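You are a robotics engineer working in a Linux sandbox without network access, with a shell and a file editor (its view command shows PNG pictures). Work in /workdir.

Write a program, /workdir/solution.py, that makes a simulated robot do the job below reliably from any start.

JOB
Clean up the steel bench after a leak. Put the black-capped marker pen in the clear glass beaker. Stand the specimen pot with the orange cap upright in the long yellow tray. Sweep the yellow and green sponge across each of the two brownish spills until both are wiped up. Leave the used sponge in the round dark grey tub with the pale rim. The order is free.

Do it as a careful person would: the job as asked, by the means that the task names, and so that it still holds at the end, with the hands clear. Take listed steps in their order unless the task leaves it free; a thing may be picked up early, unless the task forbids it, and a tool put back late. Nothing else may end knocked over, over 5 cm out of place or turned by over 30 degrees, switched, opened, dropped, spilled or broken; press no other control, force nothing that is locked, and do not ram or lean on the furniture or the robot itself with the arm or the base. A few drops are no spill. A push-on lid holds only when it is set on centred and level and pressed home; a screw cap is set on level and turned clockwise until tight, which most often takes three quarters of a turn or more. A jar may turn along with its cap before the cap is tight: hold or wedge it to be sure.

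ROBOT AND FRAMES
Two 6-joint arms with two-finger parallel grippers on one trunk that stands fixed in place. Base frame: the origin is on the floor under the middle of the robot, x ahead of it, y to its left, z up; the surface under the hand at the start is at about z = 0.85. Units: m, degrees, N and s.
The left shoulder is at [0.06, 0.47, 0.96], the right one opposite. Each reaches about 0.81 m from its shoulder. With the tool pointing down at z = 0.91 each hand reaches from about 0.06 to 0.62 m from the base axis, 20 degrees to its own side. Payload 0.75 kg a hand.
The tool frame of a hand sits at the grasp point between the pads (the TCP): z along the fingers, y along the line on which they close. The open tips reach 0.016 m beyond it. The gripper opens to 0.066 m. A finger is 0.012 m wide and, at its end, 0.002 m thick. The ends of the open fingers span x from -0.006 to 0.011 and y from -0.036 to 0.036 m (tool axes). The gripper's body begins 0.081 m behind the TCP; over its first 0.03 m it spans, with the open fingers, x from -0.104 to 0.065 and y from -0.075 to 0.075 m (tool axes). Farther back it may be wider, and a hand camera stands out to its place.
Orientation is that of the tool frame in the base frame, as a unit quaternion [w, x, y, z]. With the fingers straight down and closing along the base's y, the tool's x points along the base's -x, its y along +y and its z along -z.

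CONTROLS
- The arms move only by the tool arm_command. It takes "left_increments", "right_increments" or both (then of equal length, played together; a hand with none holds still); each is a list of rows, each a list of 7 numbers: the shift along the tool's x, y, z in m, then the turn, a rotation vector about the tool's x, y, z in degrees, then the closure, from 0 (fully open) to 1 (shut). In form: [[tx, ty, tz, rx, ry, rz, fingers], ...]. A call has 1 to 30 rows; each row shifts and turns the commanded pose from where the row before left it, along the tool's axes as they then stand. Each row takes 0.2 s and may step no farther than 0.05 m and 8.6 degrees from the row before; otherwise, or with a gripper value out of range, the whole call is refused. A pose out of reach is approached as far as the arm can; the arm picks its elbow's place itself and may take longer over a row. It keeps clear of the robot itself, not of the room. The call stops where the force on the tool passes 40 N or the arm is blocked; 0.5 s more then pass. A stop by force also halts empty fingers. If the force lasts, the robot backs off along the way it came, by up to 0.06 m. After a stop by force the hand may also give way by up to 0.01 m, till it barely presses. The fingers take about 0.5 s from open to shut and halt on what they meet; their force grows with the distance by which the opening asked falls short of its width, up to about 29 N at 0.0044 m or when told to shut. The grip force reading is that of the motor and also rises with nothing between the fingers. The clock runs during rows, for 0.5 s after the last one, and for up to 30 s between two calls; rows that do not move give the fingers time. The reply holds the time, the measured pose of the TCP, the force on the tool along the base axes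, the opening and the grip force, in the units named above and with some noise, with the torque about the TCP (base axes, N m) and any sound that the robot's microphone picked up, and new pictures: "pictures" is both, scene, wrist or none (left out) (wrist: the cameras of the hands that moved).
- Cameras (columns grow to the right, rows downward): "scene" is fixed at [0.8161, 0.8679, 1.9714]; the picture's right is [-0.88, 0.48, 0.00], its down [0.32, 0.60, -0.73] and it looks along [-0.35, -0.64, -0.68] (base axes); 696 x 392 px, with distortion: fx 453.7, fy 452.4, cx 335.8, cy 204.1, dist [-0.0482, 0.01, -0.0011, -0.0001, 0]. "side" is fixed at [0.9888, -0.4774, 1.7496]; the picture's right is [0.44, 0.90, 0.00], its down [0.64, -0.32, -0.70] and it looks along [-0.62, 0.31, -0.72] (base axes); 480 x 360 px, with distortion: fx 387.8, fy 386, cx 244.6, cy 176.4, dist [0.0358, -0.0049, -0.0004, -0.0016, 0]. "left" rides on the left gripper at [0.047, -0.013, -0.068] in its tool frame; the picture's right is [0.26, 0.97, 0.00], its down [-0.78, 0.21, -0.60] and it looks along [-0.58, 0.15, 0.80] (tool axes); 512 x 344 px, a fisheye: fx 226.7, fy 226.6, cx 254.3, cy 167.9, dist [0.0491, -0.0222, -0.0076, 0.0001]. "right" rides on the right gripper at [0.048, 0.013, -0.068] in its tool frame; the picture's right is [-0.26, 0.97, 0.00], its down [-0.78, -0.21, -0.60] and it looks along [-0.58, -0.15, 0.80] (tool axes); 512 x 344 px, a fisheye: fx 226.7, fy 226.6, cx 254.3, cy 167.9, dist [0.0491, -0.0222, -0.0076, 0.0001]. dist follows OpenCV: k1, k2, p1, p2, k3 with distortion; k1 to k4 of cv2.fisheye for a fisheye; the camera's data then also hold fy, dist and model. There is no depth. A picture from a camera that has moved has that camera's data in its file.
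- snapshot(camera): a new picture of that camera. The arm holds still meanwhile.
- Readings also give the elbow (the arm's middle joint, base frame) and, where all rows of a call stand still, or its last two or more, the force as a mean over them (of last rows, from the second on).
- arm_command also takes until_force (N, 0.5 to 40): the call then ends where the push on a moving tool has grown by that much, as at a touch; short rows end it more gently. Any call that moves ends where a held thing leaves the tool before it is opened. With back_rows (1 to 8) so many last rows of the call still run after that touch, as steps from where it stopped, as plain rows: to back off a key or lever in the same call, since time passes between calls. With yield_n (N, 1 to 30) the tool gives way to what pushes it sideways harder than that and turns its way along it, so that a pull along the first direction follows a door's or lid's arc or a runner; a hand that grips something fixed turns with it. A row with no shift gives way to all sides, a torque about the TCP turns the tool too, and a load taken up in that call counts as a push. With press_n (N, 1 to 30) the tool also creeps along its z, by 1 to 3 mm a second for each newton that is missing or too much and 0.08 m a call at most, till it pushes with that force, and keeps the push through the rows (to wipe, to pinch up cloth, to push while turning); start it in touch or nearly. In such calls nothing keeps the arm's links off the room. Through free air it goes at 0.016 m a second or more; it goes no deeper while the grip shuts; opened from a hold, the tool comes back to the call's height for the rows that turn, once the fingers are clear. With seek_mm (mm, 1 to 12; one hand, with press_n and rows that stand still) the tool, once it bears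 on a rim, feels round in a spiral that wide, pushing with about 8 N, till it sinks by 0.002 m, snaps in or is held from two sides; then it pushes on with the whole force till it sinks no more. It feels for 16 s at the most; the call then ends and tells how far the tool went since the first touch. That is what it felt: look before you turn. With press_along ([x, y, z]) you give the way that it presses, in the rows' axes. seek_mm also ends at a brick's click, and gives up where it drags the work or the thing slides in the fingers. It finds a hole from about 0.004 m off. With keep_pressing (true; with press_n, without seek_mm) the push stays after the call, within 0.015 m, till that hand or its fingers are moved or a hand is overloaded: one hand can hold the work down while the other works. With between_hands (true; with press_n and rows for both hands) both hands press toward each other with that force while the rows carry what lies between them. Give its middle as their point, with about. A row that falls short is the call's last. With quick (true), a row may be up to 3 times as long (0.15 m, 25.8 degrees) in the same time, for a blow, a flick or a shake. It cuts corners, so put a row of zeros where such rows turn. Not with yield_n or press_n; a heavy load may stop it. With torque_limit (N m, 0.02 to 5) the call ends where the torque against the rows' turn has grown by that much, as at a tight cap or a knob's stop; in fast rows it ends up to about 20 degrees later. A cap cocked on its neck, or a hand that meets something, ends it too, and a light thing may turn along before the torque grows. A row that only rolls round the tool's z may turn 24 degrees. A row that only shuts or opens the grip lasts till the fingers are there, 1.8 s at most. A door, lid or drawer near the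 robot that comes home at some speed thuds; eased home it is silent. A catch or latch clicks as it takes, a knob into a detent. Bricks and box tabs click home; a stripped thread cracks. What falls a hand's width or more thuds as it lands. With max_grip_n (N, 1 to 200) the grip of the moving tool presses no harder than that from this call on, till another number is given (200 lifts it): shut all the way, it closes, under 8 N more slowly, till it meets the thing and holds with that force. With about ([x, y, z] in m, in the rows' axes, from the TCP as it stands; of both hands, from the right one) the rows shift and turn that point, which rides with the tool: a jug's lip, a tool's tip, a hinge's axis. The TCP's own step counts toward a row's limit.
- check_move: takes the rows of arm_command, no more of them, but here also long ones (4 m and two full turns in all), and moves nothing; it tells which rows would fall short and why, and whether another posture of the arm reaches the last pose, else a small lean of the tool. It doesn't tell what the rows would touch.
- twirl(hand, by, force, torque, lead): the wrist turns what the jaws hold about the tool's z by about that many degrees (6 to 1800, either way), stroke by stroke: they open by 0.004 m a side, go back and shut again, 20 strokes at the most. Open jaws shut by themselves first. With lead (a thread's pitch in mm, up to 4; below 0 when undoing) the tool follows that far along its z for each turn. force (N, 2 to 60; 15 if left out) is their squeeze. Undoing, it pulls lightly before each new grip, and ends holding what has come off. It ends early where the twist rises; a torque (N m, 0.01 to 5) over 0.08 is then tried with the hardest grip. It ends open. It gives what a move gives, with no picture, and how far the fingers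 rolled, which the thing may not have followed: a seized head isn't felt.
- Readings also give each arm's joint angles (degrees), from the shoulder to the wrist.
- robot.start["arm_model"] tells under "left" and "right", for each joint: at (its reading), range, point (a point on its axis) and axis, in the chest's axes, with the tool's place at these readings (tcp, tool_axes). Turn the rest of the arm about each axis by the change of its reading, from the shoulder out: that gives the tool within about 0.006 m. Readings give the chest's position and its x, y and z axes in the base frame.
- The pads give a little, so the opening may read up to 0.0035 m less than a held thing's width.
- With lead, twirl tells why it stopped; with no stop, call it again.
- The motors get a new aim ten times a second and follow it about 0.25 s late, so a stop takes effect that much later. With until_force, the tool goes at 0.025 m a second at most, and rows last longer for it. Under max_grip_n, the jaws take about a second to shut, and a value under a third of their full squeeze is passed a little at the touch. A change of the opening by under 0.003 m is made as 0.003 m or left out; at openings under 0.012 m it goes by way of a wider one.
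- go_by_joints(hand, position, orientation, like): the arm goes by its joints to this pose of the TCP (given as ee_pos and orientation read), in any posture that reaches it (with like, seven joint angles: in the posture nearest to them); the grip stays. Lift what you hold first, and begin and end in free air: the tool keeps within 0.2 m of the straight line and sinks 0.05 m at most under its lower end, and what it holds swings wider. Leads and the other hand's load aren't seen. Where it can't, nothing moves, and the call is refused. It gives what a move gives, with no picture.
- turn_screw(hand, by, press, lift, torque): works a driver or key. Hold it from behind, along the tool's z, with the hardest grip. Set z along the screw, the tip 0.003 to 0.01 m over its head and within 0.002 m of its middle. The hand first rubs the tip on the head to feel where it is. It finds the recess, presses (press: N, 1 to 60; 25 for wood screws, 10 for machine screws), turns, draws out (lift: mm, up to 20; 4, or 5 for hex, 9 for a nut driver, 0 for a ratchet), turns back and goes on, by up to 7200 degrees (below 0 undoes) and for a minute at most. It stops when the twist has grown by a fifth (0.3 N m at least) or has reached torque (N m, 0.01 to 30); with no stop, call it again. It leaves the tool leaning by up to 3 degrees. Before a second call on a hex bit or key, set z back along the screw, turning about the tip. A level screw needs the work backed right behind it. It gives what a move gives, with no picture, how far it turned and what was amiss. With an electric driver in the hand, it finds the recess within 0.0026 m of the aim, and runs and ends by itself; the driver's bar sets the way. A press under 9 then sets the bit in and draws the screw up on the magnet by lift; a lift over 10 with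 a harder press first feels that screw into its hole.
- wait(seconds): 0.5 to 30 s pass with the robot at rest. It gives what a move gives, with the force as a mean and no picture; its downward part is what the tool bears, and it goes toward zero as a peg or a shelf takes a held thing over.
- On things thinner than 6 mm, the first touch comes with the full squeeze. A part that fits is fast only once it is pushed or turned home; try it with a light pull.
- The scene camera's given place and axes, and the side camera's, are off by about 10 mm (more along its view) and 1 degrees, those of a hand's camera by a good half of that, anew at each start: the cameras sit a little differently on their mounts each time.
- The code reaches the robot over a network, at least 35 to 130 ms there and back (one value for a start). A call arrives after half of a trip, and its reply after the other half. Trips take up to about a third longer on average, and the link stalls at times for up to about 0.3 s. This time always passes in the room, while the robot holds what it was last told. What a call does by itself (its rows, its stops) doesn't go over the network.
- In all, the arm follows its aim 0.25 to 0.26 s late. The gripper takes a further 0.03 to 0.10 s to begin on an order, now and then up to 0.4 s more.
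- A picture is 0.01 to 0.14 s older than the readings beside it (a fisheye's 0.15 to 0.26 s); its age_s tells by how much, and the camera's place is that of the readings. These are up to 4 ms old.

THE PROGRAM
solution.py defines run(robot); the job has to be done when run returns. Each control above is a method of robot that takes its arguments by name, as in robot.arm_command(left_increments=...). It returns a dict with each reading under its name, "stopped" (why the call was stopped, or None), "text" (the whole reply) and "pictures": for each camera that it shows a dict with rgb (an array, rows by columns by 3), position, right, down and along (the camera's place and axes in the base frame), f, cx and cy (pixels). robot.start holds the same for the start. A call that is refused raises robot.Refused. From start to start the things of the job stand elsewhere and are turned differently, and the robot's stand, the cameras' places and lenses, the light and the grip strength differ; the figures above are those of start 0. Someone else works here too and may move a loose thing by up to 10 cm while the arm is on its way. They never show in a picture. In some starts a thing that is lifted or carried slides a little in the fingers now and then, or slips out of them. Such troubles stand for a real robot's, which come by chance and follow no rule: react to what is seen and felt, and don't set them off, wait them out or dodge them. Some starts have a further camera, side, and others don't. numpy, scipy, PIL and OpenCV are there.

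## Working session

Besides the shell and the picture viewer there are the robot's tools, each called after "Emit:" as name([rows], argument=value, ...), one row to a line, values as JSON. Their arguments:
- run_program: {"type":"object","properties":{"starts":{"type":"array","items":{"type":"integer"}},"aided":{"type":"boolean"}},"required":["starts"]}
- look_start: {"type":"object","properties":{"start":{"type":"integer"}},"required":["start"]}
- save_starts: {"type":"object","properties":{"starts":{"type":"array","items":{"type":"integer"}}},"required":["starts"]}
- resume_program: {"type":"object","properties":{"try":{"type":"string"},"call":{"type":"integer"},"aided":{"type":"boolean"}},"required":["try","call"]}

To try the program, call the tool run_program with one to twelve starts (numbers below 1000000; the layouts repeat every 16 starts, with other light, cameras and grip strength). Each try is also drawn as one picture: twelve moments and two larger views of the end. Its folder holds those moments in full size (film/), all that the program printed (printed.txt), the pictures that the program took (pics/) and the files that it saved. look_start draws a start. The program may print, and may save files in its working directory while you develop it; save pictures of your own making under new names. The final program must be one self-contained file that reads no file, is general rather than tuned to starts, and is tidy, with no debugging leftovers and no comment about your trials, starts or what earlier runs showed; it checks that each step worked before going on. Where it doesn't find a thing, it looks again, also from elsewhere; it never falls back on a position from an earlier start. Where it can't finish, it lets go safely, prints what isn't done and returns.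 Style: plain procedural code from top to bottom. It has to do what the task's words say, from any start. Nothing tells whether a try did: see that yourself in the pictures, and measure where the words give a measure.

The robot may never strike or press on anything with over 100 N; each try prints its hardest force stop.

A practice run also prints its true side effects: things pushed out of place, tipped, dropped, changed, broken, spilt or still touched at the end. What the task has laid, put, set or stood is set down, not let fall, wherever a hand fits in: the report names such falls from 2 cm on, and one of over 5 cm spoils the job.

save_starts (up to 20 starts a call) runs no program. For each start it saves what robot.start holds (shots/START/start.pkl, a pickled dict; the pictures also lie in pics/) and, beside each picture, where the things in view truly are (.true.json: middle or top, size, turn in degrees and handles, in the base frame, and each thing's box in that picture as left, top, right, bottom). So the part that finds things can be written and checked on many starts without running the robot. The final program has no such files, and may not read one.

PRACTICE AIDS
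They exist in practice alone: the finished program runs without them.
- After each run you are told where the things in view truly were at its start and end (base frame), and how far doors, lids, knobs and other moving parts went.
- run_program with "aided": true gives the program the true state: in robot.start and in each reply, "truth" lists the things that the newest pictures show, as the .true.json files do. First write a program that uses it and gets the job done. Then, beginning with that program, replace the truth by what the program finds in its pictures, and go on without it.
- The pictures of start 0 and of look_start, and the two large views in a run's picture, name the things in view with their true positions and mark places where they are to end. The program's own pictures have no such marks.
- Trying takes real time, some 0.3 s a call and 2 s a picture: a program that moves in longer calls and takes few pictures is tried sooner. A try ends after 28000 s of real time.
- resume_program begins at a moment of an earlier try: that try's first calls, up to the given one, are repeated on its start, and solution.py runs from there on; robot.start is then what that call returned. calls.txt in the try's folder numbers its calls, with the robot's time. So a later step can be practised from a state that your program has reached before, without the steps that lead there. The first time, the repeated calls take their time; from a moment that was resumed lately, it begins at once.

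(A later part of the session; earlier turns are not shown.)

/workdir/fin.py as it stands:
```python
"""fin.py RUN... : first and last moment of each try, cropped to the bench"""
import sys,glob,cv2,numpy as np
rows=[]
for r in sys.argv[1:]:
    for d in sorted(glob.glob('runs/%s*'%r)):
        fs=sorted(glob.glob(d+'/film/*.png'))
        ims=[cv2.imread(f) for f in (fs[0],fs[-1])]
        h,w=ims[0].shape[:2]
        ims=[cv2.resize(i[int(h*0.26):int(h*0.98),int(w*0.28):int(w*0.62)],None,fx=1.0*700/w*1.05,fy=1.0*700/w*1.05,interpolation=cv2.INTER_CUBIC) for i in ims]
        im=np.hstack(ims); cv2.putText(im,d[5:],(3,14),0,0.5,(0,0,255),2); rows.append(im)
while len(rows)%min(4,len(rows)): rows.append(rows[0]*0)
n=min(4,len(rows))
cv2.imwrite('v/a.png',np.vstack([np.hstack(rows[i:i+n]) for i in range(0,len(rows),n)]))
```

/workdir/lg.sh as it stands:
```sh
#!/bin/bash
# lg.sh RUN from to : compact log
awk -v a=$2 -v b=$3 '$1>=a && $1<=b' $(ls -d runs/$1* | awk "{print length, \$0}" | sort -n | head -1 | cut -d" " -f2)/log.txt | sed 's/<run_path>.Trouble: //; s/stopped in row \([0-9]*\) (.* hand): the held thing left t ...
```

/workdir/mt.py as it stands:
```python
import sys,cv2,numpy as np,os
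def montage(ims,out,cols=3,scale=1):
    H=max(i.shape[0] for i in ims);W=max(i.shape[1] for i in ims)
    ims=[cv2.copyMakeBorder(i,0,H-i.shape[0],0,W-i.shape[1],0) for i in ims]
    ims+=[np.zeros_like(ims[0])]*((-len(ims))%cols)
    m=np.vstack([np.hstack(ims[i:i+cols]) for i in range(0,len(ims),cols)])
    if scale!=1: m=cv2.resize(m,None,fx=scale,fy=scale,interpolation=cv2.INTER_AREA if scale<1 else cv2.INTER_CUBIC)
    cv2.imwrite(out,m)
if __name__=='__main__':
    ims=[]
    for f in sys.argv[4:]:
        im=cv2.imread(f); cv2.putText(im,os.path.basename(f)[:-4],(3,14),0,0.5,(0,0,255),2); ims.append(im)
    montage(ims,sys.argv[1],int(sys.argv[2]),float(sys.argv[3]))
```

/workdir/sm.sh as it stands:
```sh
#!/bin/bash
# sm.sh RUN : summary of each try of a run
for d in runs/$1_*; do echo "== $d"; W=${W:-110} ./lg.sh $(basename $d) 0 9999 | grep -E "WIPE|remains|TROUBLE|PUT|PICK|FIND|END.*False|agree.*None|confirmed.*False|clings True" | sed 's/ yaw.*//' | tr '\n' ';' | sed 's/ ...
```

Emit:
run_program(starts=[18,22,25,28,29,30])

```text
start 18: the program ran to its end; ended at 534 s after 420 calls; force stops 0; side effects: none; picture: runs/027_start18/film.png
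truly, at the start (base frame, m): marker pen middle [0.488, 0.088, 0.859], turned -178.0 degrees; lab beaker middle [0.523, 0.225, 0.897], turned -7.0 degrees; specimen pot middle [0.355, -0.08, 0.884], turned 90.0 degrees; drip tray top [0.395, 0.427, 0.854], turned -107.0 degrees; sponge middle [0.386, 0.209, 0.866]; waste tub middle [0.418, -0.486, 0.92], turned -41.0 degrees; pot cap middle [0.355, -0.08, 0.915], turned 90.0 degrees; tube cap middle [0.617, 0.202, 0.948], turned -99.0 degrees; tube cap middle [0.617, 0.238, 0.948], turned -110.0 degrees; yellow drip tray middle [0.395, 0.428, 0.871], turned -107.0 degrees; tube cap middle [0.653, 0.166, 0.948], turned -66.0 degrees; sample tube middle [0.617, 0.202, 0.903], turned -99.0 degrees; tube cap middle [0.653, 0.238, 0.948], turned -77.0 degrees; sample tube middle [0.617, 0.238, 0.903], turned -110.0 degrees; tube cap middle [0.653, 0.274, 0.948], turned -88.0 degrees; sample tube middle [0.653, 0.166, 0.903], turned -66.0 degrees
truly, at the end (base frame, m): marker pen middle [0.539, 0.231, 0.921], turned 15.0 degrees; lab beaker middle [0.524, 0.225, 0.897], turned -7.0 degrees; specimen pot middle [0.397, 0.429, 0.888], turned -97.0 degrees; drip tray top [0.395, 0.427, 0.854], turned -107.0 degrees; sponge middle [0.408, -0.49, 0.87]; waste tub middle [0.418, -0.486, 0.92], turned -41.0 degrees; pot cap middle [0.397, 0.429, 0.919], turned -97.0 degrees; yellow drip tray middle [0.396, 0.429, 0.871], turned -107.0 degrees; wire loop middle [0.631, -0.422, 0.96], turned 90.0 degrees; wire loop middle [0.631, -0.378, 0.96], turned 90.0 degrees; loop stand middle [0.625, -0.4, 0.872], turned -90.0 degrees; incubator switch middle [0.7, -0.65, 1.111], turned to 0.0 degrees (shut 0.0, open 90.0); white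 tube rack middle [0.635, 0.41, 0.875], turned -90.0 degrees; tube cap middle [0.617, 0.238, 0.948], turned -110.0 degrees; tube cap middle [0.653, 0.274, 0.948], turned -88.0 degrees; pot cap middle [0.62, 0.68, 0.915], turned -85.0 degrees
truly, parts that move: turntable disc turns from 0 (shut) to 360 (open) degrees: 0 at the start, 0 to 0 on the way, 0 at the end; incubator switch turns from 0 (shut) to 90 (open) degrees: 0 at the start, 0 to 0 on the way, 0 at the end; top bench unit drawer slides from 0 (shut) to 475 (open) mm: 0 at the start, 0 to 0 on the way, 0 at the end; steriliser switch turns from 0 (shut) to 90 (open) degrees: 0 at the start, 0 to 0 on the way, 0 at the end; incubator door turns from 0 (shut) to 110 (open) degrees: 0 at the start, 0 to 0 on the way, 0 at the end
Trouble: the pen met the rim of the beaker

start 22: the program ran to its end; ended at 441 s after 345 calls; force stops 0; side effects: none; picture: runs/027_start22/film.png
truly, at the start (base frame, m): marker pen middle [0.419, 0.162, 0.859], turned -92.0 degrees; lab beaker middle [0.373, 0.305, 0.897], turned 41.0 degrees; specimen pot middle [0.255, -0.08, 0.884], turned 90.0 degrees; drip tray top [0.299, 0.473, 0.854], turned 144.0 degrees; sponge middle [0.292, 0.135, 0.866]; waste tub middle [0.324, -0.398, 0.92], turned -98.0 degrees; wire loop middle [0.531, -0.422, 0.96], turned 90.0 degrees; wire loop middle [0.531, -0.378, 0.96], turned 90.0 degrees; pot cap middle [0.255, -0.08, 0.915], turned 90.0 degrees; tube cap middle [0.517, 0.202, 0.948], turned -99.0 degrees; incubator switch middle [0.6, -0.65, 1.111], turned to 0.0 degrees (shut 0.0, open 90.0); tube cap middle [0.517, 0.238, 0.948], turned -110.0 degrees; loop stand middle [0.525, -0.4, 0.872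], turned -90.0 degrees; tube cap middle [0.553, 0.166, 0.948], turned -66.0 degrees; sample tube middle [0.517, 0.202, 0.903], turned -99.0 degrees; tube cap middle [0.553, 0.238, 0.948], turned -77.0 degrees
truly, at the end (base frame, m): marker pen middle [0.383, 0.313, 0.92], turned 46.0 degrees; lab beaker middle [0.374, 0.305, 0.897], turned 41.0 degrees; specimen pot middle [0.299, 0.47, 0.888], turned -93.0 degrees; drip tray top [0.299, 0.473, 0.854], turned 144.0 degrees; sponge middle [0.326, -0.396, 0.87]; waste tub middle [0.324, -0.398, 0.92], turned -98.0 degrees; pot cap middle [0.299, 0.47, 0.919], turned -93.0 degrees; yellow drip tray middle [0.3, 0.472, 0.871], turned 144.0 degrees; wire loop middle [0.531, -0.422, 0.96], turned 90.0 degrees; wire loop middle [0.531, -0.378, 0.96], turned 90.0 degrees; incubator switch middle [0.6, -0.65, 1.111], turned to 0.0 degrees (shut 0.0, open 90.0); loop stand middle [0.525, -0.4, 0.872], turned -90.0 degrees; white tube rack middle [0.535, 0.41, 0.875], turned -90.0 degrees; tube cap middle [0.553, 0.274, 0.948], turned -88.0 degrees; tube cap middle [0.517, 0.238, 0.948], turned -110.0 degrees; pot cap middle [0.52, 0.68, 0.915], turned -85.0 degrees
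truly, parts that move: incubator switch turns from 0 (shut) to 90 (open) degrees: 0 at the start, 0 to 0 on the way, 0 at the end; turntable disc turns from 0 (shut) to 360 (open) degrees: 0 at the start, 0 to 0 on the way, 0 at the end; incubator door turns from 0 (shut) to 110 (open) degrees: 0 at the start, 0 to 0 on the way, 0 at the end; steriliser switch turns from 0 (shut) to 90 (open) degrees: 0 at the start, 0 to 0 on the way, 0 at the end

start 25: the program ran to its end; ended at 759 s after 603 calls; force stops 0; side effects: none; picture: runs/027_start25/film.png
truly, at the start (base frame, m): marker pen middle [0.402, 0.242, 0.859], turned 96.0 degrees; lab beaker middle [0.414, 0.422, 0.897], turned 140.0 degrees; specimen pot middle [0.255, -0.03, 0.884], turned 90.0 degrees; drip tray top [0.256, 0.481, 0.854], turned -99.0 degrees; sponge middle [0.307, 0.22, 0.866]; waste tub middle [0.328, -0.425, 0.92], turned 117.0 degrees; tube cap middle [0.517, 0.252, 0.948], turned -99.0 degrees; wire loop middle [0.531, -0.372, 0.96], turned 90.0 degrees; incubator switch middle [0.6, -0.6, 1.111], turned to 0.0 degrees (shut 0.0, open 90.0); tube cap middle [0.517, 0.288, 0.948], turned -110.0 degrees; wire loop middle [0.531, -0.328, 0.96], turned 90.0 degrees; pot cap middle [0.255, -0.03, 0.915], turned 90.0 degrees; tube cap middle [0.553, 0.216, 0.948], turned -66.0 degrees; tube cap middle [0.553, 0.288, 0.948], turned -77.0 degrees; sample tube middle [0.517, 0.252, 0.903], turned -99.0 degrees; sample tube middle [0.517, 0.288, 0.903], turned -110.0 degrees
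truly, at the end (base frame, m): marker pen middle [0.415, 0.409, 0.921], turned -79.0 degrees; lab beaker middle [0.414, 0.422, 0.897], turned 140.0 degrees; specimen pot middle [0.257, 0.49, 0.888], turned 56.0 degrees; drip tray top [0.256, 0.481, 0.854], turned -99.0 degrees; sponge middle [0.319, -0.439, 0.87]; waste tub middle [0.328, -0.431, 0.92], turned 119.0 degrees; pot cap middle [0.257, 0.49, 0.919], turned 56.0 degrees; yellow drip tray middle [0.256, 0.482, 0.871], turned -99.0 degrees; wire loop middle [0.531, -0.372, 0.96], turned 90.0 degrees; incubator switch middle [0.6, -0.6, 1.111], turned to 0.0 degrees (shut 0.0, open 90.0); wire loop middle [0.531, -0.328, 0.96], turned 90.0 degrees; tube cap middle [0.517, 0.288, 0.948], turned -110.0 degrees; tube cap middle [0.553, 0.324, 0.948], turned -88.0 degrees; white tube rack middle [0.535, 0.46, 0.875], turned -90.0 degrees; tube cap middle [0.517, 0.252, 0.948], turned -99.0 degrees; tube cap middle [0.553, 0.288, 0.948], turned -77.0 degrees
truly, parts that move: incubator switch turns from 0 (shut) to 90 (open) degrees: 0 at the start, 0 to 0 on the way, 0 at the end; turntable disc turns from 0 (shut) to 360 (open) degrees: 0 at the start, 0 to 0 on the way, 0 at the end; incubator door turns from 0 (shut) to 110 (open) degrees: 0 at the start, 0 to 0 on the way, 0 at the end; steriliser switch turns from 0 (shut) to 90 (open) degrees: 0 at the start, 0 to 0 on the way, 0 at the end
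Trouble: the pen slipped out of the fingers
Trouble: the tub has been moved
Trouble: the pen is nowhere to be seen
Trouble: the pen is nowhere to be seen
Trouble: the pen is nowhere to be seen
Trouble: the pen is nowhere to be seen
Trouble: the pen is nowhere to be seen
Trouble: the pen is nowhere to be seen
Not done: putting the pen in the beaker

start 28: the program ran to its end; ended at 500 s after 398 calls; force stops 0; side effects: none; picture: runs/027_start28/film.png
truly, at the start (base frame, m): marker pen middle [0.394, 0.204, 0.859], turned 90.0 degrees; lab beaker middle [0.475, 0.27, 0.897], turned 55.0 degrees; specimen pot middle [0.305, -0.03, 0.884], turned 90.0 degrees; drip tray top [0.353, 0.534, 0.854], turned -74.0 degrees; sponge middle [0.314, 0.276, 0.866]; waste tub middle [0.383, -0.422, 0.92], turned 24.0 degrees; pot cap middle [0.305, -0.03, 0.915], turned 90.0 degrees; tube cap middle [0.567, 0.252, 0.948], turned -99.0 degrees; wire loop middle [0.581, -0.372, 0.96], turned 90.0 degrees; tube cap middle [0.567, 0.288, 0.948], turned -110.0 degrees; incubator switch middle [0.65, -0.6, 1.111], turned to 0.0 degrees (shut 0.0, open 90.0); wire loop middle [0.581, -0.328, 0.96], turned 90.0 degrees; tube cap middle [0.603, 0.216, 0.948], turned -66.0 degrees; sample tube middle [0.567, 0.252, 0.903], turned -99.0 degrees; tube cap middle [0.603, 0.288, 0.948], turned -77.0 degrees; sample tube middle [0.567, 0.288, 0.903], turned -110.0 degrees
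truly, at the end (base frame, m): marker pen middle [0.468, 0.252, 0.921], turned -15.0 degrees; lab beaker middle [0.475, 0.265, 0.897], turned 56.0 degrees; specimen pot middle [0.356, 0.549, 0.888], turned -45.0 degrees; drip tray top [0.353, 0.534, 0.854], turned -74.0 degrees; sponge middle [0.379, -0.424, 0.87]; waste tub middle [0.383, -0.422, 0.92], turned 24.0 degrees; pot cap middle [0.356, 0.549, 0.919], turned -45.0 degrees; yellow drip tray middle [0.353, 0.535, 0.871], turned -74.0 degrees; wire loop middle [0.581, -0.372, 0.96], turned 90.0 degrees; wire loop middle [0.581, -0.328, 0.96], turned 90.0 degrees; incubator switch middle [0.65, -0.6, 1.111], turned to 0.0 degrees (shut 0.0, open 90.0); tube cap middle [0.567, 0.288, 0.948], turned -110.0 degrees; tube cap middle [0.603, 0.324, 0.948], turned -88.0 degrees; white tube rack middle [0.585, 0.46, 0.875], turned -90.0 degrees; tube cap middle [0.567, 0.252, 0.948], turned -99.0 degrees; incubator door middle [0.592, -0.696, 0.981], turned to 0.0 degrees (shut 0.0, open 110.0)
truly, parts that move: incubator switch turns from 0 (shut) to 90 (open) degrees: 0 at the start, 0 to 0 on the way, 0 at the end; turntable disc turns from 0 (shut) to 360 (open) degrees: 0 at the start, 0 to 0 on the way, 0 at the end; incubator door turns from 0 (shut) to 110 (open) degrees: 0 at the start, 0 to 0 on the way, 0 at the end; steriliser switch turns from 0 (shut) to 90 (open) degrees: 0 at the start, 0 to 0 on the way, 0 at the end; top bench unit drawer slides from 0 (shut) to 475 (open) mm: 0 at the start, 0 to 0 on the way, 0 at the end
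Trouble: the pot is not where it was
Trouble: no way to take the pot
Trouble: no way to take the pot
Trouble: no way to take the pot
Trouble: no way to take the pot
Trouble: no way to take the pot
Not done: standing the pot in the tray

start 29: the program ran to its end; ended at 403 s after 317 calls; force stops 0; side effects: none; picture: runs/027_start29/film.png
truly, at the start (base frame, m): marker pen middle [0.523, 0.294, 0.859], turned 35.0 degrees; lab beaker middle [0.51, 0.425, 0.897], turned -166.0 degrees; specimen pot middle [0.355, 0.02, 0.884], turned 90.0 degrees; drip tray top [0.405, 0.492, 0.854], turned -94.0 degrees; sponge middle [0.363, 0.286, 0.866]; waste tub middle [0.408, -0.331, 0.92], turned 75.0 degrees; pot cap middle [0.355, 0.02, 0.915], turned 90.0 degrees; yellow drip tray middle [0.405, 0.493, 0.871], turned -94.0 degrees; tube cap middle [0.617, 0.302, 0.948], turned -99.0 degrees; tube cap middle [0.617, 0.338, 0.948], turned -110.0 degrees; incubator switch middle [0.7, -0.55, 1.111], turned to 0.0 degrees (shut 0.0, open 90.0); wire loop middle [0.631, -0.322, 0.96], turned 90.0 degrees; incubator door middle [0.642, -0.646, 0.981], turned to 0.0 degrees (shut 0.0, open 110.0); sample tube middle [0.617, 0.302, 0.903], turned -99.0 degrees; tube cap middle [0.653, 0.266, 0.948], turned -66.0 degrees; tube cap middle [0.653, 0.338, 0.948], turned -77.0 degrees
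truly, at the end (base frame, m): marker pen middle [0.513, 0.41, 0.92], turned 96.0 degrees; lab beaker middle [0.51, 0.425, 0.897], turned -166.0 degrees; specimen pot middle [0.408, 0.493, 0.888], turned 127.0 degrees; drip tray top [0.405, 0.492, 0.854], turned -94.0 degrees; sponge middle [0.401, -0.33, 0.87]; waste tub middle [0.408, -0.331, 0.92], turned 75.0 degrees; pot cap middle [0.408, 0.493, 0.919], turned 127.0 degrees; yellow drip tray middle [0.405, 0.493, 0.871], turned -94.0 degrees; tube cap middle [0.617, 0.338, 0.948], turned -110.0 degrees; tube cap middle [0.617, 0.302, 0.948], turned -99.0 degrees; incubator switch middle [0.7, -0.55, 1.111], turned to 0.0 degrees (shut 0.0, open 90.0); tube cap middle [0.653, 0.374, 0.948], turned -88.0 degrees; wire loop middle [0.631, -0.322, 0.96], turned 90.0 degrees; incubator door middle [0.642, -0.646, 0.981], turned to 0.0 degrees (shut 0.0, open 110.0); sample tube middle [0.617, 0.338, 0.903], turned -110.0 degrees; tube cap middle [0.653, 0.338, 0.948], turned -77.0 degrees
truly, parts that move: incubator switch turns from 0 (shut) to 90 (open) degrees: 0 at the start, 0 to 0 on the way, 0 at the end; incubator door turns from 0 (shut) to 110 (open) degrees: 0 at the start, 0 to 0 on the way, 0 at the end; turntable disc turns from 0 (shut) to 360 (open) degrees: 0 at the start, 0 to 0 on the way, 0 at the end; steriliser switch turns from 0 (shut) to 90 (open) degrees: 0 at the start, 0 to 0 on the way, 0 at the end

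start 30: the program ran to its end; ended at 704 s after 551 calls; force stops 0; side effects: none; picture: runs/027_start30/film.png
truly, at the start (base frame, m): marker pen middle [0.413, 0.129, 0.859], turned -68.0 degrees; lab beaker middle [0.431, 0.424, 0.897], turned 66.0 degrees; specimen pot middle [0.255, -0.08, 0.884], turned 90.0 degrees; drip tray top [0.282, 0.395, 0.854], turned 76.0 degrees; sponge middle [0.266, 0.125, 0.866]; waste tub middle [0.331, -0.529, 0.92], turned 133.0 degrees; wire loop middle [0.531, -0.422, 0.96], turned 90.0 degrees; wire loop middle [0.531, -0.378, 0.96], turned 90.0 degrees; pot cap middle [0.255, -0.08, 0.915], turned 90.0 degrees; tube cap middle [0.517, 0.202, 0.948], turned -99.0 degrees; incubator switch middle [0.6, -0.65, 1.111], turned to 0.0 degrees (shut 0.0, open 90.0); tube cap middle [0.517, 0.238, 0.948], turned -110.0 degrees; tube cap middle [0.553, 0.166, 0.948], turned -66.0 degrees; loop stand middle [0.525, -0.4, 0.872], turned -90.0 degrees; sample tube middle [0.517, 0.202, 0.903], turned -99.0 degrees; tube cap middle [0.553, 0.238, 0.948], turned -77.0 degrees
truly, at the end (base frame, m): marker pen middle [0.427, 0.409, 0.921], turned 67.0 degrees; lab beaker middle [0.432, 0.424, 0.897], turned 66.0 degrees; specimen pot middle [0.284, 0.396, 0.888], turned -46.0 degrees; drip tray top [0.282, 0.395, 0.854], turned 76.0 degrees; sponge middle [0.334, -0.517, 0.87]; waste tub middle [0.333, -0.526, 0.92], turned 134.0 degrees; pot cap middle [0.284, 0.396, 0.919], turned -46.0 degrees; wire loop middle [0.531, -0.422, 0.96], turned 90.0 degrees; yellow drip tray middle [0.282, 0.394, 0.871], turned 76.0 degrees; wire loop middle [0.531, -0.378, 0.96], turned 90.0 degrees; incubator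 switch middle [0.6, -0.65, 1.111], turned to 0.0 degrees (shut 0.0, open 90.0); loop stand middle [0.525, -0.4, 0.872], turned -90.0 degrees; white tube rack middle [0.535, 0.41, 0.875], turned -90.0 degrees; tube cap middle [0.517, 0.238, 0.948], turned -110.0 degrees; tube cap middle [0.553, 0.274, 0.948], turned -88.0 degrees; pot cap middle [0.52, 0.68, 0.915], turned -85.0 degrees
truly, parts that move: incubator switch turns from 0 (shut) to 90 (open) degrees: 0 at the start, 0 to 0 on the way, 0 at the end; turntable disc turns from 0 (shut) to 360 (open) degrees: 0 at the start, 0 to 0 on the way, 0 at the end; incubator door turns from 0 (shut) to 110 (open) degrees: 0 at the start, 0 to 0 on the way, 0 at the end; steriliser switch turns from 0 (shut) to 90 (open) degrees: 0 at the start, 0 to 0 on the way, 0 at the end; block heater switch turns from 0 (shut) to 90 (open) degrees: 0 at the start, 0 to 0 on the way, 0 at the end
Trouble: the tub is not where it was
Trouble: the tub is not where it was
Trouble: the pen is nowhere to be seen
Trouble: the pen is nowhere to be seen
Trouble: the pen is nowhere to be seen
Trouble: the pen is nowhere to be seen
Trouble: the pen is nowhere to be seen
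Trouble: the pen is nowhere to be seen
Not done: putting the pen in the beaker
```

```bash
cd /workdir; ./sm.sh 027; python3 fin.py 027
```

```text
== runs/027_start18
 35.8 PICK left pot [0.361,-0.082,0.914];106.9 PICK left sponge [0.393,0.210,0.882];134.5 WIPE left [0.457,0.003] 4808 (p22);244.6 remains 0 (p27);244.6 PUT left 40 [0.381,-0.03,0.882];264.6 PICK right sponge [0.380,-0.030,0.882];298.9 WIPE right [0.483,-0.168] 5256 (p35);378.8 remains 0 (p37);409.8 PICK left pen [0.498,0.088,0.859];452.1 TROUBLE the pen met the rim of the beaker;
 533.7 END park_hands True cpu 0 real 1726
== runs/027_start22
 35.8 PICK left pot [0.248,-0.077,0.914];117.7 PICK left pen [0.406,0.155,0.859];185.9 PICK left sponge [0.285,0.149,0.882];218.8 WIPE left [0.338,0.001] 4536 (p31);278.6 remains 0 (p36);278.6 PUT left 40 [0.268,-0,0.882];295.4 PICK right sponge [0.290,-0.005,0.883];330.2 WIPE right [0.372,-0.164] 5004 (p44);393.1 remains 0 (p48);
 441.4 END park_hands True cpu 0 real 1316
== runs/027_start25
 34.8 PICK left pot [0.254,-0.034,0.914];113.4 PICK left pen [0.379,0.235,0.859];141.1 TROUBLE the pen slipped out of the fingers;145.7 FIND pen;153.5 PICK left pen [0.371,0.236,0.859];222.7 PICK left sponge [0.296,0.218,0.882];254.4 WIPE left [0.334,0.048] 4436 (p40);312.7 remains 0 (p45);312.7 PUT left 40 [0.269,-0,0.882];326.3 PICK right sponge [0.269,-0.001,0.882];359.5 WIPE right [0.378,-0.129] 5016 (p54);431.6 remains 0 (p59);445.4 TROUBLE the tub has been moved;492.4 confirmed beaker False;492.4 FIND pen;501.7 agree pen None 3.7s (p77);539.6 agree pen None 9.1s (p87);539.6 TROUBLE the pen is nowhere to be seen;539.6 FIND pen;580.8 agree pen None 8.3s (p97);580.8 TROUBLE the pen is nowhere to be seen;580.8 FIND pen;623.0 agree pen None 9.7s (p107);623.0 TROUBLE the pen is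 nowhere to be seen;623.0 FIND pen;666.1 agree pen None 7.8s (p117);666.1 TROUBLE the pen is nowhere to be seen;666.1 FIND pen;706.4 agree pen None 8.6s (p127);706.4 TROUBLE the pen is nowhere to be seen;706.4 FIND pen;747.9 agree pen None 8.1s (p137);747.9 TROUBLE the pen is nowhere to be seen;747.9 END put_pen_in_beaker False cpu 63 real 1832;
 759.2 END park_hands True cpu 0 real 1843
== runs/027_start28
 33.4 PICK left pot [0.293,-0.030,0.914];107.6 PICK left sponge [0.298,0.269,0.882];137.8 WIPE left [0.386,0.041] 4800 (p24);197.7 remains 0 (p27);197.7 PUT left 40 [0.313,-0,0.882];211.5 PICK right sponge [0.314,-0.001,0.882];244.4 WIPE right [0.421,-0.127] 5680 (p35);342.5 remains 0 (p40);369.7 PICK left pen [0.372,0.195,0.859];447.1 PICK left pot [0.318,0.586,0.914];458.5 TROUBLE the pot is not where it was;460.6 FIND pot;468.6 TROUBLE no way to take the pot;468.6 TROUBLE no way to take the pot;468.6 TROUBLE no way to take the pot;468.6 TROUBLE no way to take the pot;468.6 TROUBLE no way to take the pot;468.6 END stand_pot_in_tray False cpu 13 real 1366;
 499.6 END park_hands True cpu 0 real 1402
== runs/027_start29
 34.4 PICK left pot [0.353,0.021,0.914];104.8 PICK left pen [0.522,0.302,0.859];165.3 PICK left sponge [0.360,0.289,0.882];197.6 WIPE left [0.447,0.103] 4612 (p28);251.2 remains 0 (p32);251.2 PUT left 40 [0.373,0.03,0.882];269.4 PICK right sponge [0.346,0.004,0.880];302.4 WIPE right [0.469,-0.065] 5348 (p40);357.5 remains 0 (p43);
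 402.6 END park_hands True cpu 0 real 1161
== runs/027_start30
 34.6 PICK left pot [0.253,-0.088,0.914];105.2 PICK left pen [0.422,0.126,0.859];168.3 PICK left sponge [0.266,0.107,0.882];206.4 PUT left 1 [0.273,0.03,0.882];220.2 PICK right sponge [0.273,0.027,0.882];252.3 WIPE right [0.351,-0.024] 4672 (p38);300.2 remains 0 (p40);300.2 WIPE right [0.375,-0.180] 4776;363.9 remains 0 (p44);370.9 TROUBLE the tub is not where it was;370.9 FIND tub;385.1 TROUBLE the tub is not where it was;385.1 FIND tub;444.6 confirmed beaker False;444.6 FIND pen;453.2 agree pen None 3.3s (p70);489.5 agree pen None 8.3s (p80);489.5 TROUBLE the pen is nowhere to be seen;489.5 FIND pen;529.5 agree pen None 8.9s (p90);529.5 TROUBLE the pen is nowhere to be seen;529.5 FIND pen;570.8 agree pen None 9.3s (p100);570.8 TROUBLE the pen is nowhere to be seen;570.8 FIND pen;612.0 agree pen None 7.8s (p110);612.0 TROUBLE the pen is nowhere to be seen;612.0 FIND pen;651.2 agree pen None 9.2s (p120);651.2 TROUBLE the pen is nowhere to be seen;651.2 FIND pen;692.4 agree pen None 8.2s (p130);692.4 TROUBLE the pen is nowhere to be seen;692.4 END put_pen_in_beaker False cpu 62 real 1705;
 703.7 END park_hands True cpu 0 real 1716
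```

View /workdir/v/a.png

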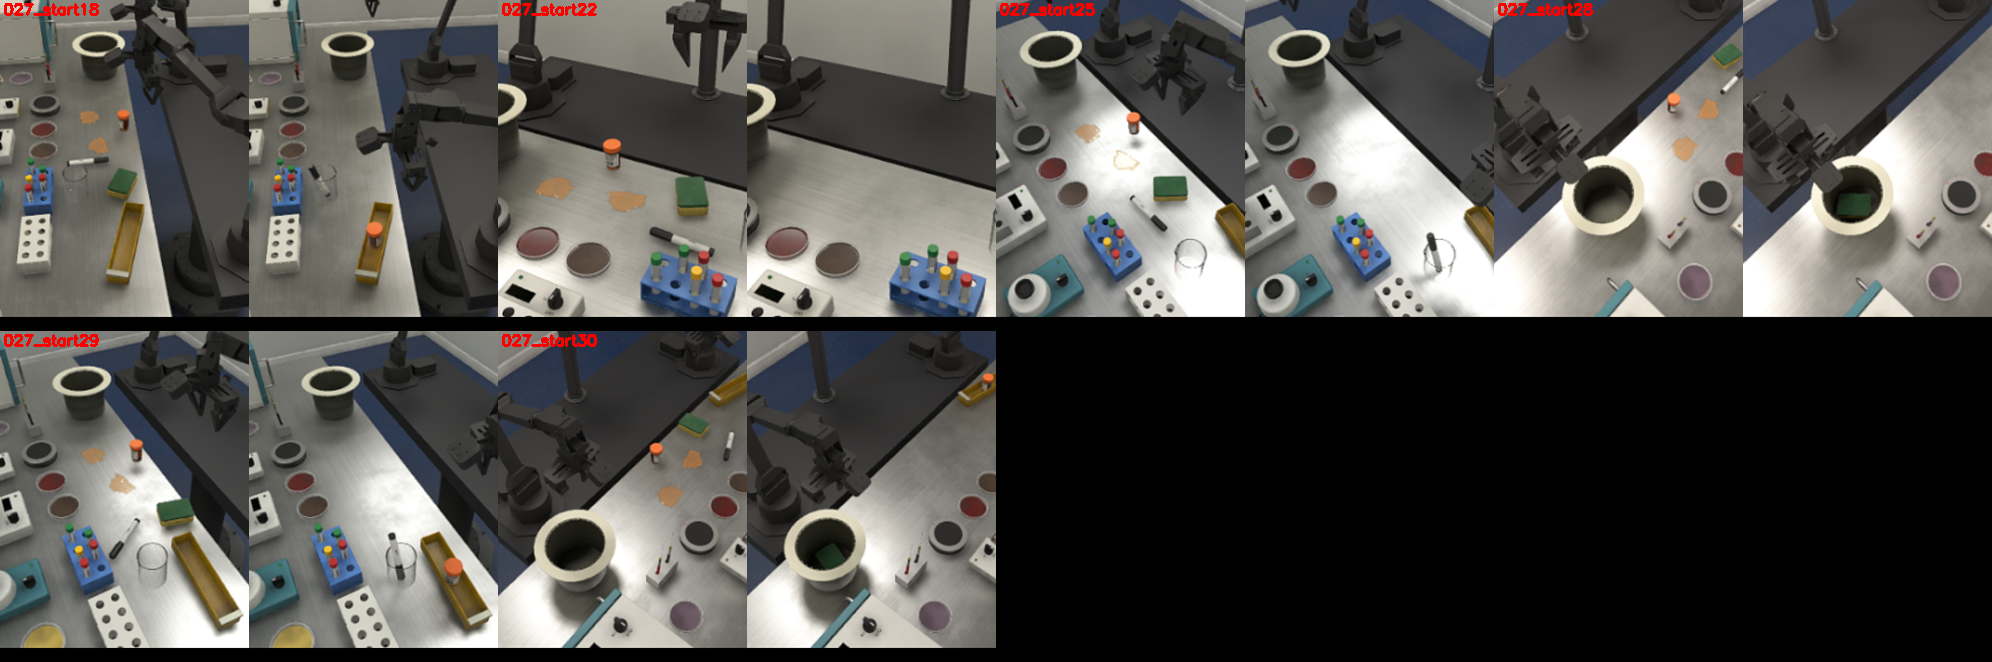

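```bash
cd /workdir && echo 25; ./lg.sh 027_start25 436 494 | grep -v "route room"; echo 30; ./lg.sh 027_start30 364 446| grep -v "route room"; echo 28; ./lg.sh 027_start28 85 108 | grep -v "route room";  ./lg.sh 027_start28 436 469 | grep -v "route room"; echo 18;  L=1 ./lg.sh 027_start18 425 490 | grep -v "route room"
```

```text
25
 436.8 chose 15 cost 0.1
 436.8 go right [0.270,-0.534,1.086] hl [15,30]
 438.6 chose None cost 14.3
 439.8 update tub [0.323,-0.407,0.972] yaw 0 sup 0.86 view 0.46 tcp [0.268,-0.537,1.088] hl [14,30] (p60)
 439.8 go right [0.330,-0.405,1.062] hl [15,0]
 443.0 update tub None tcp [0.329,-0.403,1.062] hl [15,0] (p61)
 445.4 update tub [0.325,-0.434,1.000] yaw 0 sup 0.81 view 0.39 tcp [0.330,-0.403,1.030] hl [15,-0] (p62)
 445.4 TROUBLE the tub has been moved
 447.4 go right [0.332,-0.432,1.090] hl [15,0]
 448.4 chose 15 cost 0.1
 448.4 go right [0.311,-0.354,1.093] hl [15,-0]
 449.9 chose None cost 12.1
 450.9 update tub [0.321,-0.441,0.992] yaw 0 sup 0.92 view 0.47 tcp [0.313,-0.354,1.092] hl [15,-0] (p63)
 450.9 go right [0.329,-0.439,1.082] hl [15,0]
 453.7 update tub None tcp [0.328,-0.439,1.081] hl [15,-0] (p64)
 456.0 update tub None tcp [0.327,-0.439,1.050] hl [15,-0] (p65)
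 463.7 lower False at [0.327,-0.439,0.919] goal [0.329,-0.439,0.922] F [10.3,1.6,1.1]
 465.9 fingers right (0.066,) 0.065 0.0
 467.9 clings False (p66)
 470.5 update tub [0.321,-0.443,0.995] yaw 0 sup 0.89 view 0.70 tcp [0.331,-0.438,1.084] hl [15,0] (p67)
 470.5 confirmed tub True
 470.5 END leave_sponge_in_tub True cpu 2 real 1438
 470.5 STEP stand_pot_in_tray
 471.9 update tray [0.245,0.466,0.878] yaw 80 sup 0.94 view 0.41 tcp [0.314,0.478,1.156] hl [0,3] (p68)
 471.9 update pot None tcp [0.314,0.478,1.156] hl [0,3]
 471.9 go left [0.245,0.466,1.008] hl [-1,0]
 471.9 go right [0.32,-0.47,1.14] hl [0,0]
 475.9 chose None cost 0.0
 477.0 update tray [0.250,0.458,0.883] yaw 80 sup 0.77 view 0.96 tcp [0.245,0.466,1.011] hl [-1,1] (p69)
 477.0 update pot None tcp [0.245,0.466,1.011] hl [-1,1]
 477.0 go left [0.214,0.404,0.995] hl [56,30]
 480.7 chose None cost 6.3
 481.8 update tray [0.232,0.470,0.889] yaw 82 sup 0.84 view 0.69 tcp [0.213,0.401,0.998] hl [56,30] (p70)
 481.8 update pot [0.241,0.499,0.915] yaw 0 sup 0.90 view 1.00 tcp [0.213,0.401,0.998] hl [56,30]
 481.8 confirmed tray True
 481.8 END stand_pot_in_tray True cpu 2 real 1455
 481.8 STEP put_pen_in_beaker
 483.8 update beaker None tcp [0.213,0.401,0.999] hl [56,30] (p71)
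 483.8 go left [0.408,0.407,1.075] hl [50,0]
 487.1 chose None cost 0.4
 488.3 update beaker [0.404,0.413,0.943] yaw 0 sup 0.93 view 1.00 tcp [0.410,0.41,1.074] hl [50,0] (p72)
 488.3 go left [0.343,0.390,1.056] hl [21,30]
 491.4 chose None cost 6.0
 492.4 update beaker [0.395,0.421,0.945] yaw 0 sup 0.72 view 1.00 tcp [0.342,0.390,1.056] hl [21,30] (p73)
 492.4 confirmed beaker False
 492.4 FIND pen
 492.4 go left [0.432,0.417,1.09] hl [22,0]
30
 368.3 chose 345 cost 0.0
 368.3 go right [0.360,-0.463,1.085] hl [-15,1]
 369.9 chose None cost 11.1
 370.9 update tub None tcp [0.361,-0.465,1.086] hl [-15,1] (p45)
 370.9 TROUBLE the tub is not where it was
 370.9 FIND tub
 370.9 go right [0.306,-0.633,1.09] hl [-14,0]
 373.2 chose None cost 13.4
 374.2 go right [0.302,-0.439,1.09] hl [16,0] (p46)
 376.6 chose None cost 15.0
 380.0 agree tub [0.342,-0.564,0.99] yaw 0 0.4s (p49)
 380.0 go right [0.349,-0.566,1.08] hl [-15,0]
 382.3 chose 345 cost 0.0
 382.3 go right [0.331,-0.479,1.078] hl [-15,30]
 384.0 chose None cost 11.6
 385.1 update tub None tcp [0.331,-0.478,1.079] hl [-15,30] (p50)
 385.1 TROUBLE the tub is not where it was
 385.1 FIND tub
 385.1 go right [0.310,-0.659,1.09] hl [-18,0]
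 387.5 chose None cost 13.7
 388.5 go right [0.247,-0.532,1.09] hl [-108,0] (p51)
 392.3 chose None cost 14.3
 395.7 agree tub [0.339,-0.553,0.99] yaw 0 0.4s (p54)
 395.7 go right [0.347,-0.555,1.08] hl [-15,0]
 400.0 chose 345 cost 0.0
 400.0 go right [0.249,-0.611,1.077] hl [-16,30]
 401.6 chose None cost 11.6
 402.7 update tub [0.334,-0.531,1.007] yaw 0 sup 0.87 view 0.47 tcp [0.249,-0.613,1.078] hl [-15,30] (p55)
 402.7 go right [0.342,-0.533,1.097] hl [-15,0]
 405.7 update tub [0.336,-0.515,0.996] yaw 0 sup 1.00 view 0.24 tcp [0.343,-0.534,1.096] hl [-15,0] (p56)
 409.8 update tub [0.332,-0.518,0.998] yaw 0 sup 1.00 view 0.25 tcp [0.343,-0.518,1.055] hl [-15,-0] (p57)
 411.7 update tub [0.332,-0.518,0.999] yaw 0 sup 1.00 view 0.25 tcp [0.339,-0.519,1.056] hl [-15,-0] (p58)
 419.0 lower False at [0.339,-0.519,0.926] goal [0.339,-0.520,0.929] F [1.3,-1.4,7.5]
 421.1 fingers right (0.066,) 0.066 0.2
 423.1 clings False (p59)
 425.7 update tub [0.335,-0.515,0.989] yaw 0 sup 0.91 view 0.71 tcp [0.338,-0.520,1.098] hl [-15,2] (p60)
 425.7 confirmed tub True
 425.7 END leave_sponge_in_tub True cpu 3 real 1326
 425.7 STEP stand_pot_in_tray
 427.0 update tray [0.294,0.399,0.875] yaw 77 sup 0.90 view 0.76 tcp [0.314,0.478,1.154] hl [0,3] (p61)
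 427.0 update pot None tcp [0.314,0.478,1.154] hl [0,3]
 427.0 go left [0.294,0.399,1.005] hl [13,0]
 427.0 go right [0.32,-0.47,1.14] hl [0,0]
 430.8 chose None cost 0.2
 431.9 update tray [0.289,0.400,0.885] yaw 77 sup 0.90 view 0.78 tcp [0.292,0.399,1.011] hl [13,0] (p62)
 431.9 update pot None tcp [0.292,0.399,1.011] hl [13,0]
 431.9 go left [0.242,0.356,0.997] hl [43,30]
 434.9 chose None cost 6.3
 436.0 update tray [0.287,0.395,0.885] yaw 75 sup 0.82 view 0.69 tcp [0.241,0.352,0.995] hl [43,29] (p63)
 436.0 update pot [0.282,0.385,0.921] yaw 0 sup 0.90 view 1.00 tcp [0.241,0.352,0.995] hl [43,29]
 436.0 confirmed tray True
 436.0 END stand_pot_in_tray True cpu 2 real 1342
 436.0 STEP put_pen_in_beaker
 437.8 update beaker None tcp [0.241,0.352,0.995] hl [43,29] (p64)
 437.8 go left [0.420,0.421,1.075] hl [52,0]
 440.3 chose None cost 0.4
 441.4 update beaker [0.438,0.425,0.945] yaw 0 sup 0.93 view 1.00 tcp [0.423,0.421,1.070] hl [53,0] (p65)
 441.4 go left [0.454,0.447,1.072] hl [53,-12]
 443.5 chose None cost 6.4
 444.6 update beaker [0.437,0.426,0.942] yaw 0 sup 0.96 view 1.00 tcp [0.455,0.448,1.065] hl [53,-12] (p66)
 444.6 confirmed beaker False
 444.6 FIND pen
 444.6 go left [0.431,0.424,1.09] hl [53,0]
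28
 86.5 chose {'shift': 0,'turn': 40} cost 0.0
 87.6 update tray [0.343,0.522,0.876] yaw 109 sup 0.87 view 0.57 tcp [0.350,0.512,1.022] hl [148,15] (p14)
 91.2 update tray [0.346,0.523,0.880] yaw 109 sup 0.93 view 0.51 tcp [0.342,0.522,0.959] hl [149,15] (p15)
 97.0 lower False at [0.344,0.526,0.940] goal [0.345,0.524,0.941] F [1.2,0.5,5.4]
 102.9 lower True at [0.346,0.526,0.922] goal [0.345,0.524,0.894] F [6.9,1.9,21.5]
 105.0 fingers left (0.066,) 0.066 0.0
 107.6 update tray [0.349,0.508,0.882] yaw 110 sup 0.83 view 0.81 tcp [0.364,0.513,1.009] hl [150,14] (p16)
 107.6 update pot [0.356,0.533,0.919] yaw 0 sup 0.85 view 1.00 tcp [0.364,0.513,1.009] hl [150,14]
 107.6 confirmed tray True
 107.6 END stand_pot_in_tray True cpu 9 real 271
 107.6 STEP wipe_spills
 107.6 PICK left sponge [0.298,0.269,0.882] yaw 78 2.6
 436.8 fingers left (0.066,) 0.065 0.1
 440.0 update beaker [0.466,0.285,0.928] yaw 0 sup 0.89 view 1.00 tcp [0.405,0.269,1.074] hl [180,-63] (p53)
 440.0 go left [0.492,0.344,1.040] hl [-114,30]
 446.0 chose None cost 3.7
 447.1 update beaker [0.478,0.261,0.963] yaw 0 sup 0.75 view 1.00 tcp [0.495,0.345,1.038] hl [-114,29] (p54)
 447.1 confirmed beaker True
 447.1 END put_pen_in_beaker True cpu 8 real 1328
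 447.1 STEP stand_pot_in_tray
 447.1 PICK left pot [0.318,0.586,0.914] yaw 0 sup 0.85 view 1.00 8.1
 452.9 fingers left (0.066,) 0.065 0.1
 452.9 go left [0.293,0.586,1.015] hl [0,15]
 457.5 chose {'turn': 0,'lean': 15,'shift': 0,'cost': 0.0} cost 8.1
 458.5 update pot None tcp [0.292,0.587,1.019] hl [-1,15] (p55)
 458.5 TROUBLE the pot is not where it was
 460.6 FIND pot
 460.6 go left [0.198,0.598,1.057] hl [-6,30]
 462.1 chose None cost 2.2
 463.2 go left [0.368,0.581,1.084] hl [-6,-12] (p56)
 465.3 chose None cost 3.0
 468.6 agree pot [0.311,0.620,0.871] yaw 142 1.8s (p59)
 468.6 TROUBLE no way to take the pot
 468.6 TROUBLE no way to take the pot
 468.6 TROUBLE no way to take the pot
 468.6 TROUBLE no way to take the pot
 468.6 TROUBLE no way to take the pot
 468.6 END stand_pot_in_tray False cpu 13 real 1366
 468.6 STEP empty_hands
 468.6 END empty_hands True cpu 0 real 1366
 468.6 STEP wipe_spills
 468.6 END wipe_spills True cpu 0 real 1366
 468.6 STEP leave_sponge_in_tub
18
 428.6 lower True at [0.437,0.083,0.868] goal [0.438,0.083,0.856] F [3.7,-8.3,17.1]
 430.9 fingers left (0,22) 0.019 24.1
 433.2 load [-0.046,-0,0.025] [0.943,-0.02,-0.330] w 0.019 23.8 (p45)
 433.2 go left [0.528,0.217,1.110] hl [105,-63]
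 443.9 chose {'heading': 105,'tilt': 8} cost 0.0
 445.0 load [-0.047,-0.001,0.024] [0.945,-0.003,-0.327] w 0.018 23.9 (p46)
 445.0 update beaker [0.528,0.23,0.940] yaw 0 sup 0.92 view 0.46 tcp [0.531,0.218,1.110] hl [106,-62]
 449.0 load [-0.046,-0.001,0.024] [0.942,-0.010,-0.333] w 0.018 24.3 (p47)
 449.0 update beaker [0.527,0.229,0.941] yaw 0 sup 0.90 view 0.49 tcp [0.530,0.221,1.077] hl [105,-63]
 452.1 lower True at [0.53,0.220,1.072] goal [0.528,0.220,1.049] F [0.5,0.9,3.9]
 452.1 TROUBLE the pen met the rim of the beaker
 452.1 go left [0.536,0.228,1.106] hl [-180,-63]
 469.6 chose {'heading': 180,'tilt': 8} cost 0.0
 470.7 load [-0.046,-0.001,0.024] [0.942,-0.010,-0.333] w 0.018 24.3 (p48)
 470.7 update beaker [0.523,0.228,0.944] yaw 0 sup 1.00 view 0.49 tcp [0.535,0.229,1.104] hl [180,-63]
 475.1 load [-0.045,-0.002,0.026] [0.953,0.000,-0.301] w 0.018 24.2 (p49)
 475.1 update beaker [0.523,0.228,0.947] yaw 0 sup 1.00 view 0.42 tcp [0.532,0.225,1.082] hl [180,-63]
 478.4 load [-0.045,-0.002,0.026] [0.951,0.001,-0.307] w 0.018 23.5 (p50)
 478.4 update beaker [0.522,0.228,0.948] yaw 0 sup 1.00 view 0.47 tcp [0.527,0.226,1.083] hl [-180,-64]
 487.4 lower False at [0.527,0.224,1.055] goal [0.528,0.225,1.055] F [1,-3.6,5.7]
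```

```bash
cd /workdir && python3 pv.py c4 027_start28 53 54 55 56 027_start25 68 69 72 73 027_start30 62 65 66 45 50 027_start25 60 62 64
```

```text
(no output)
```

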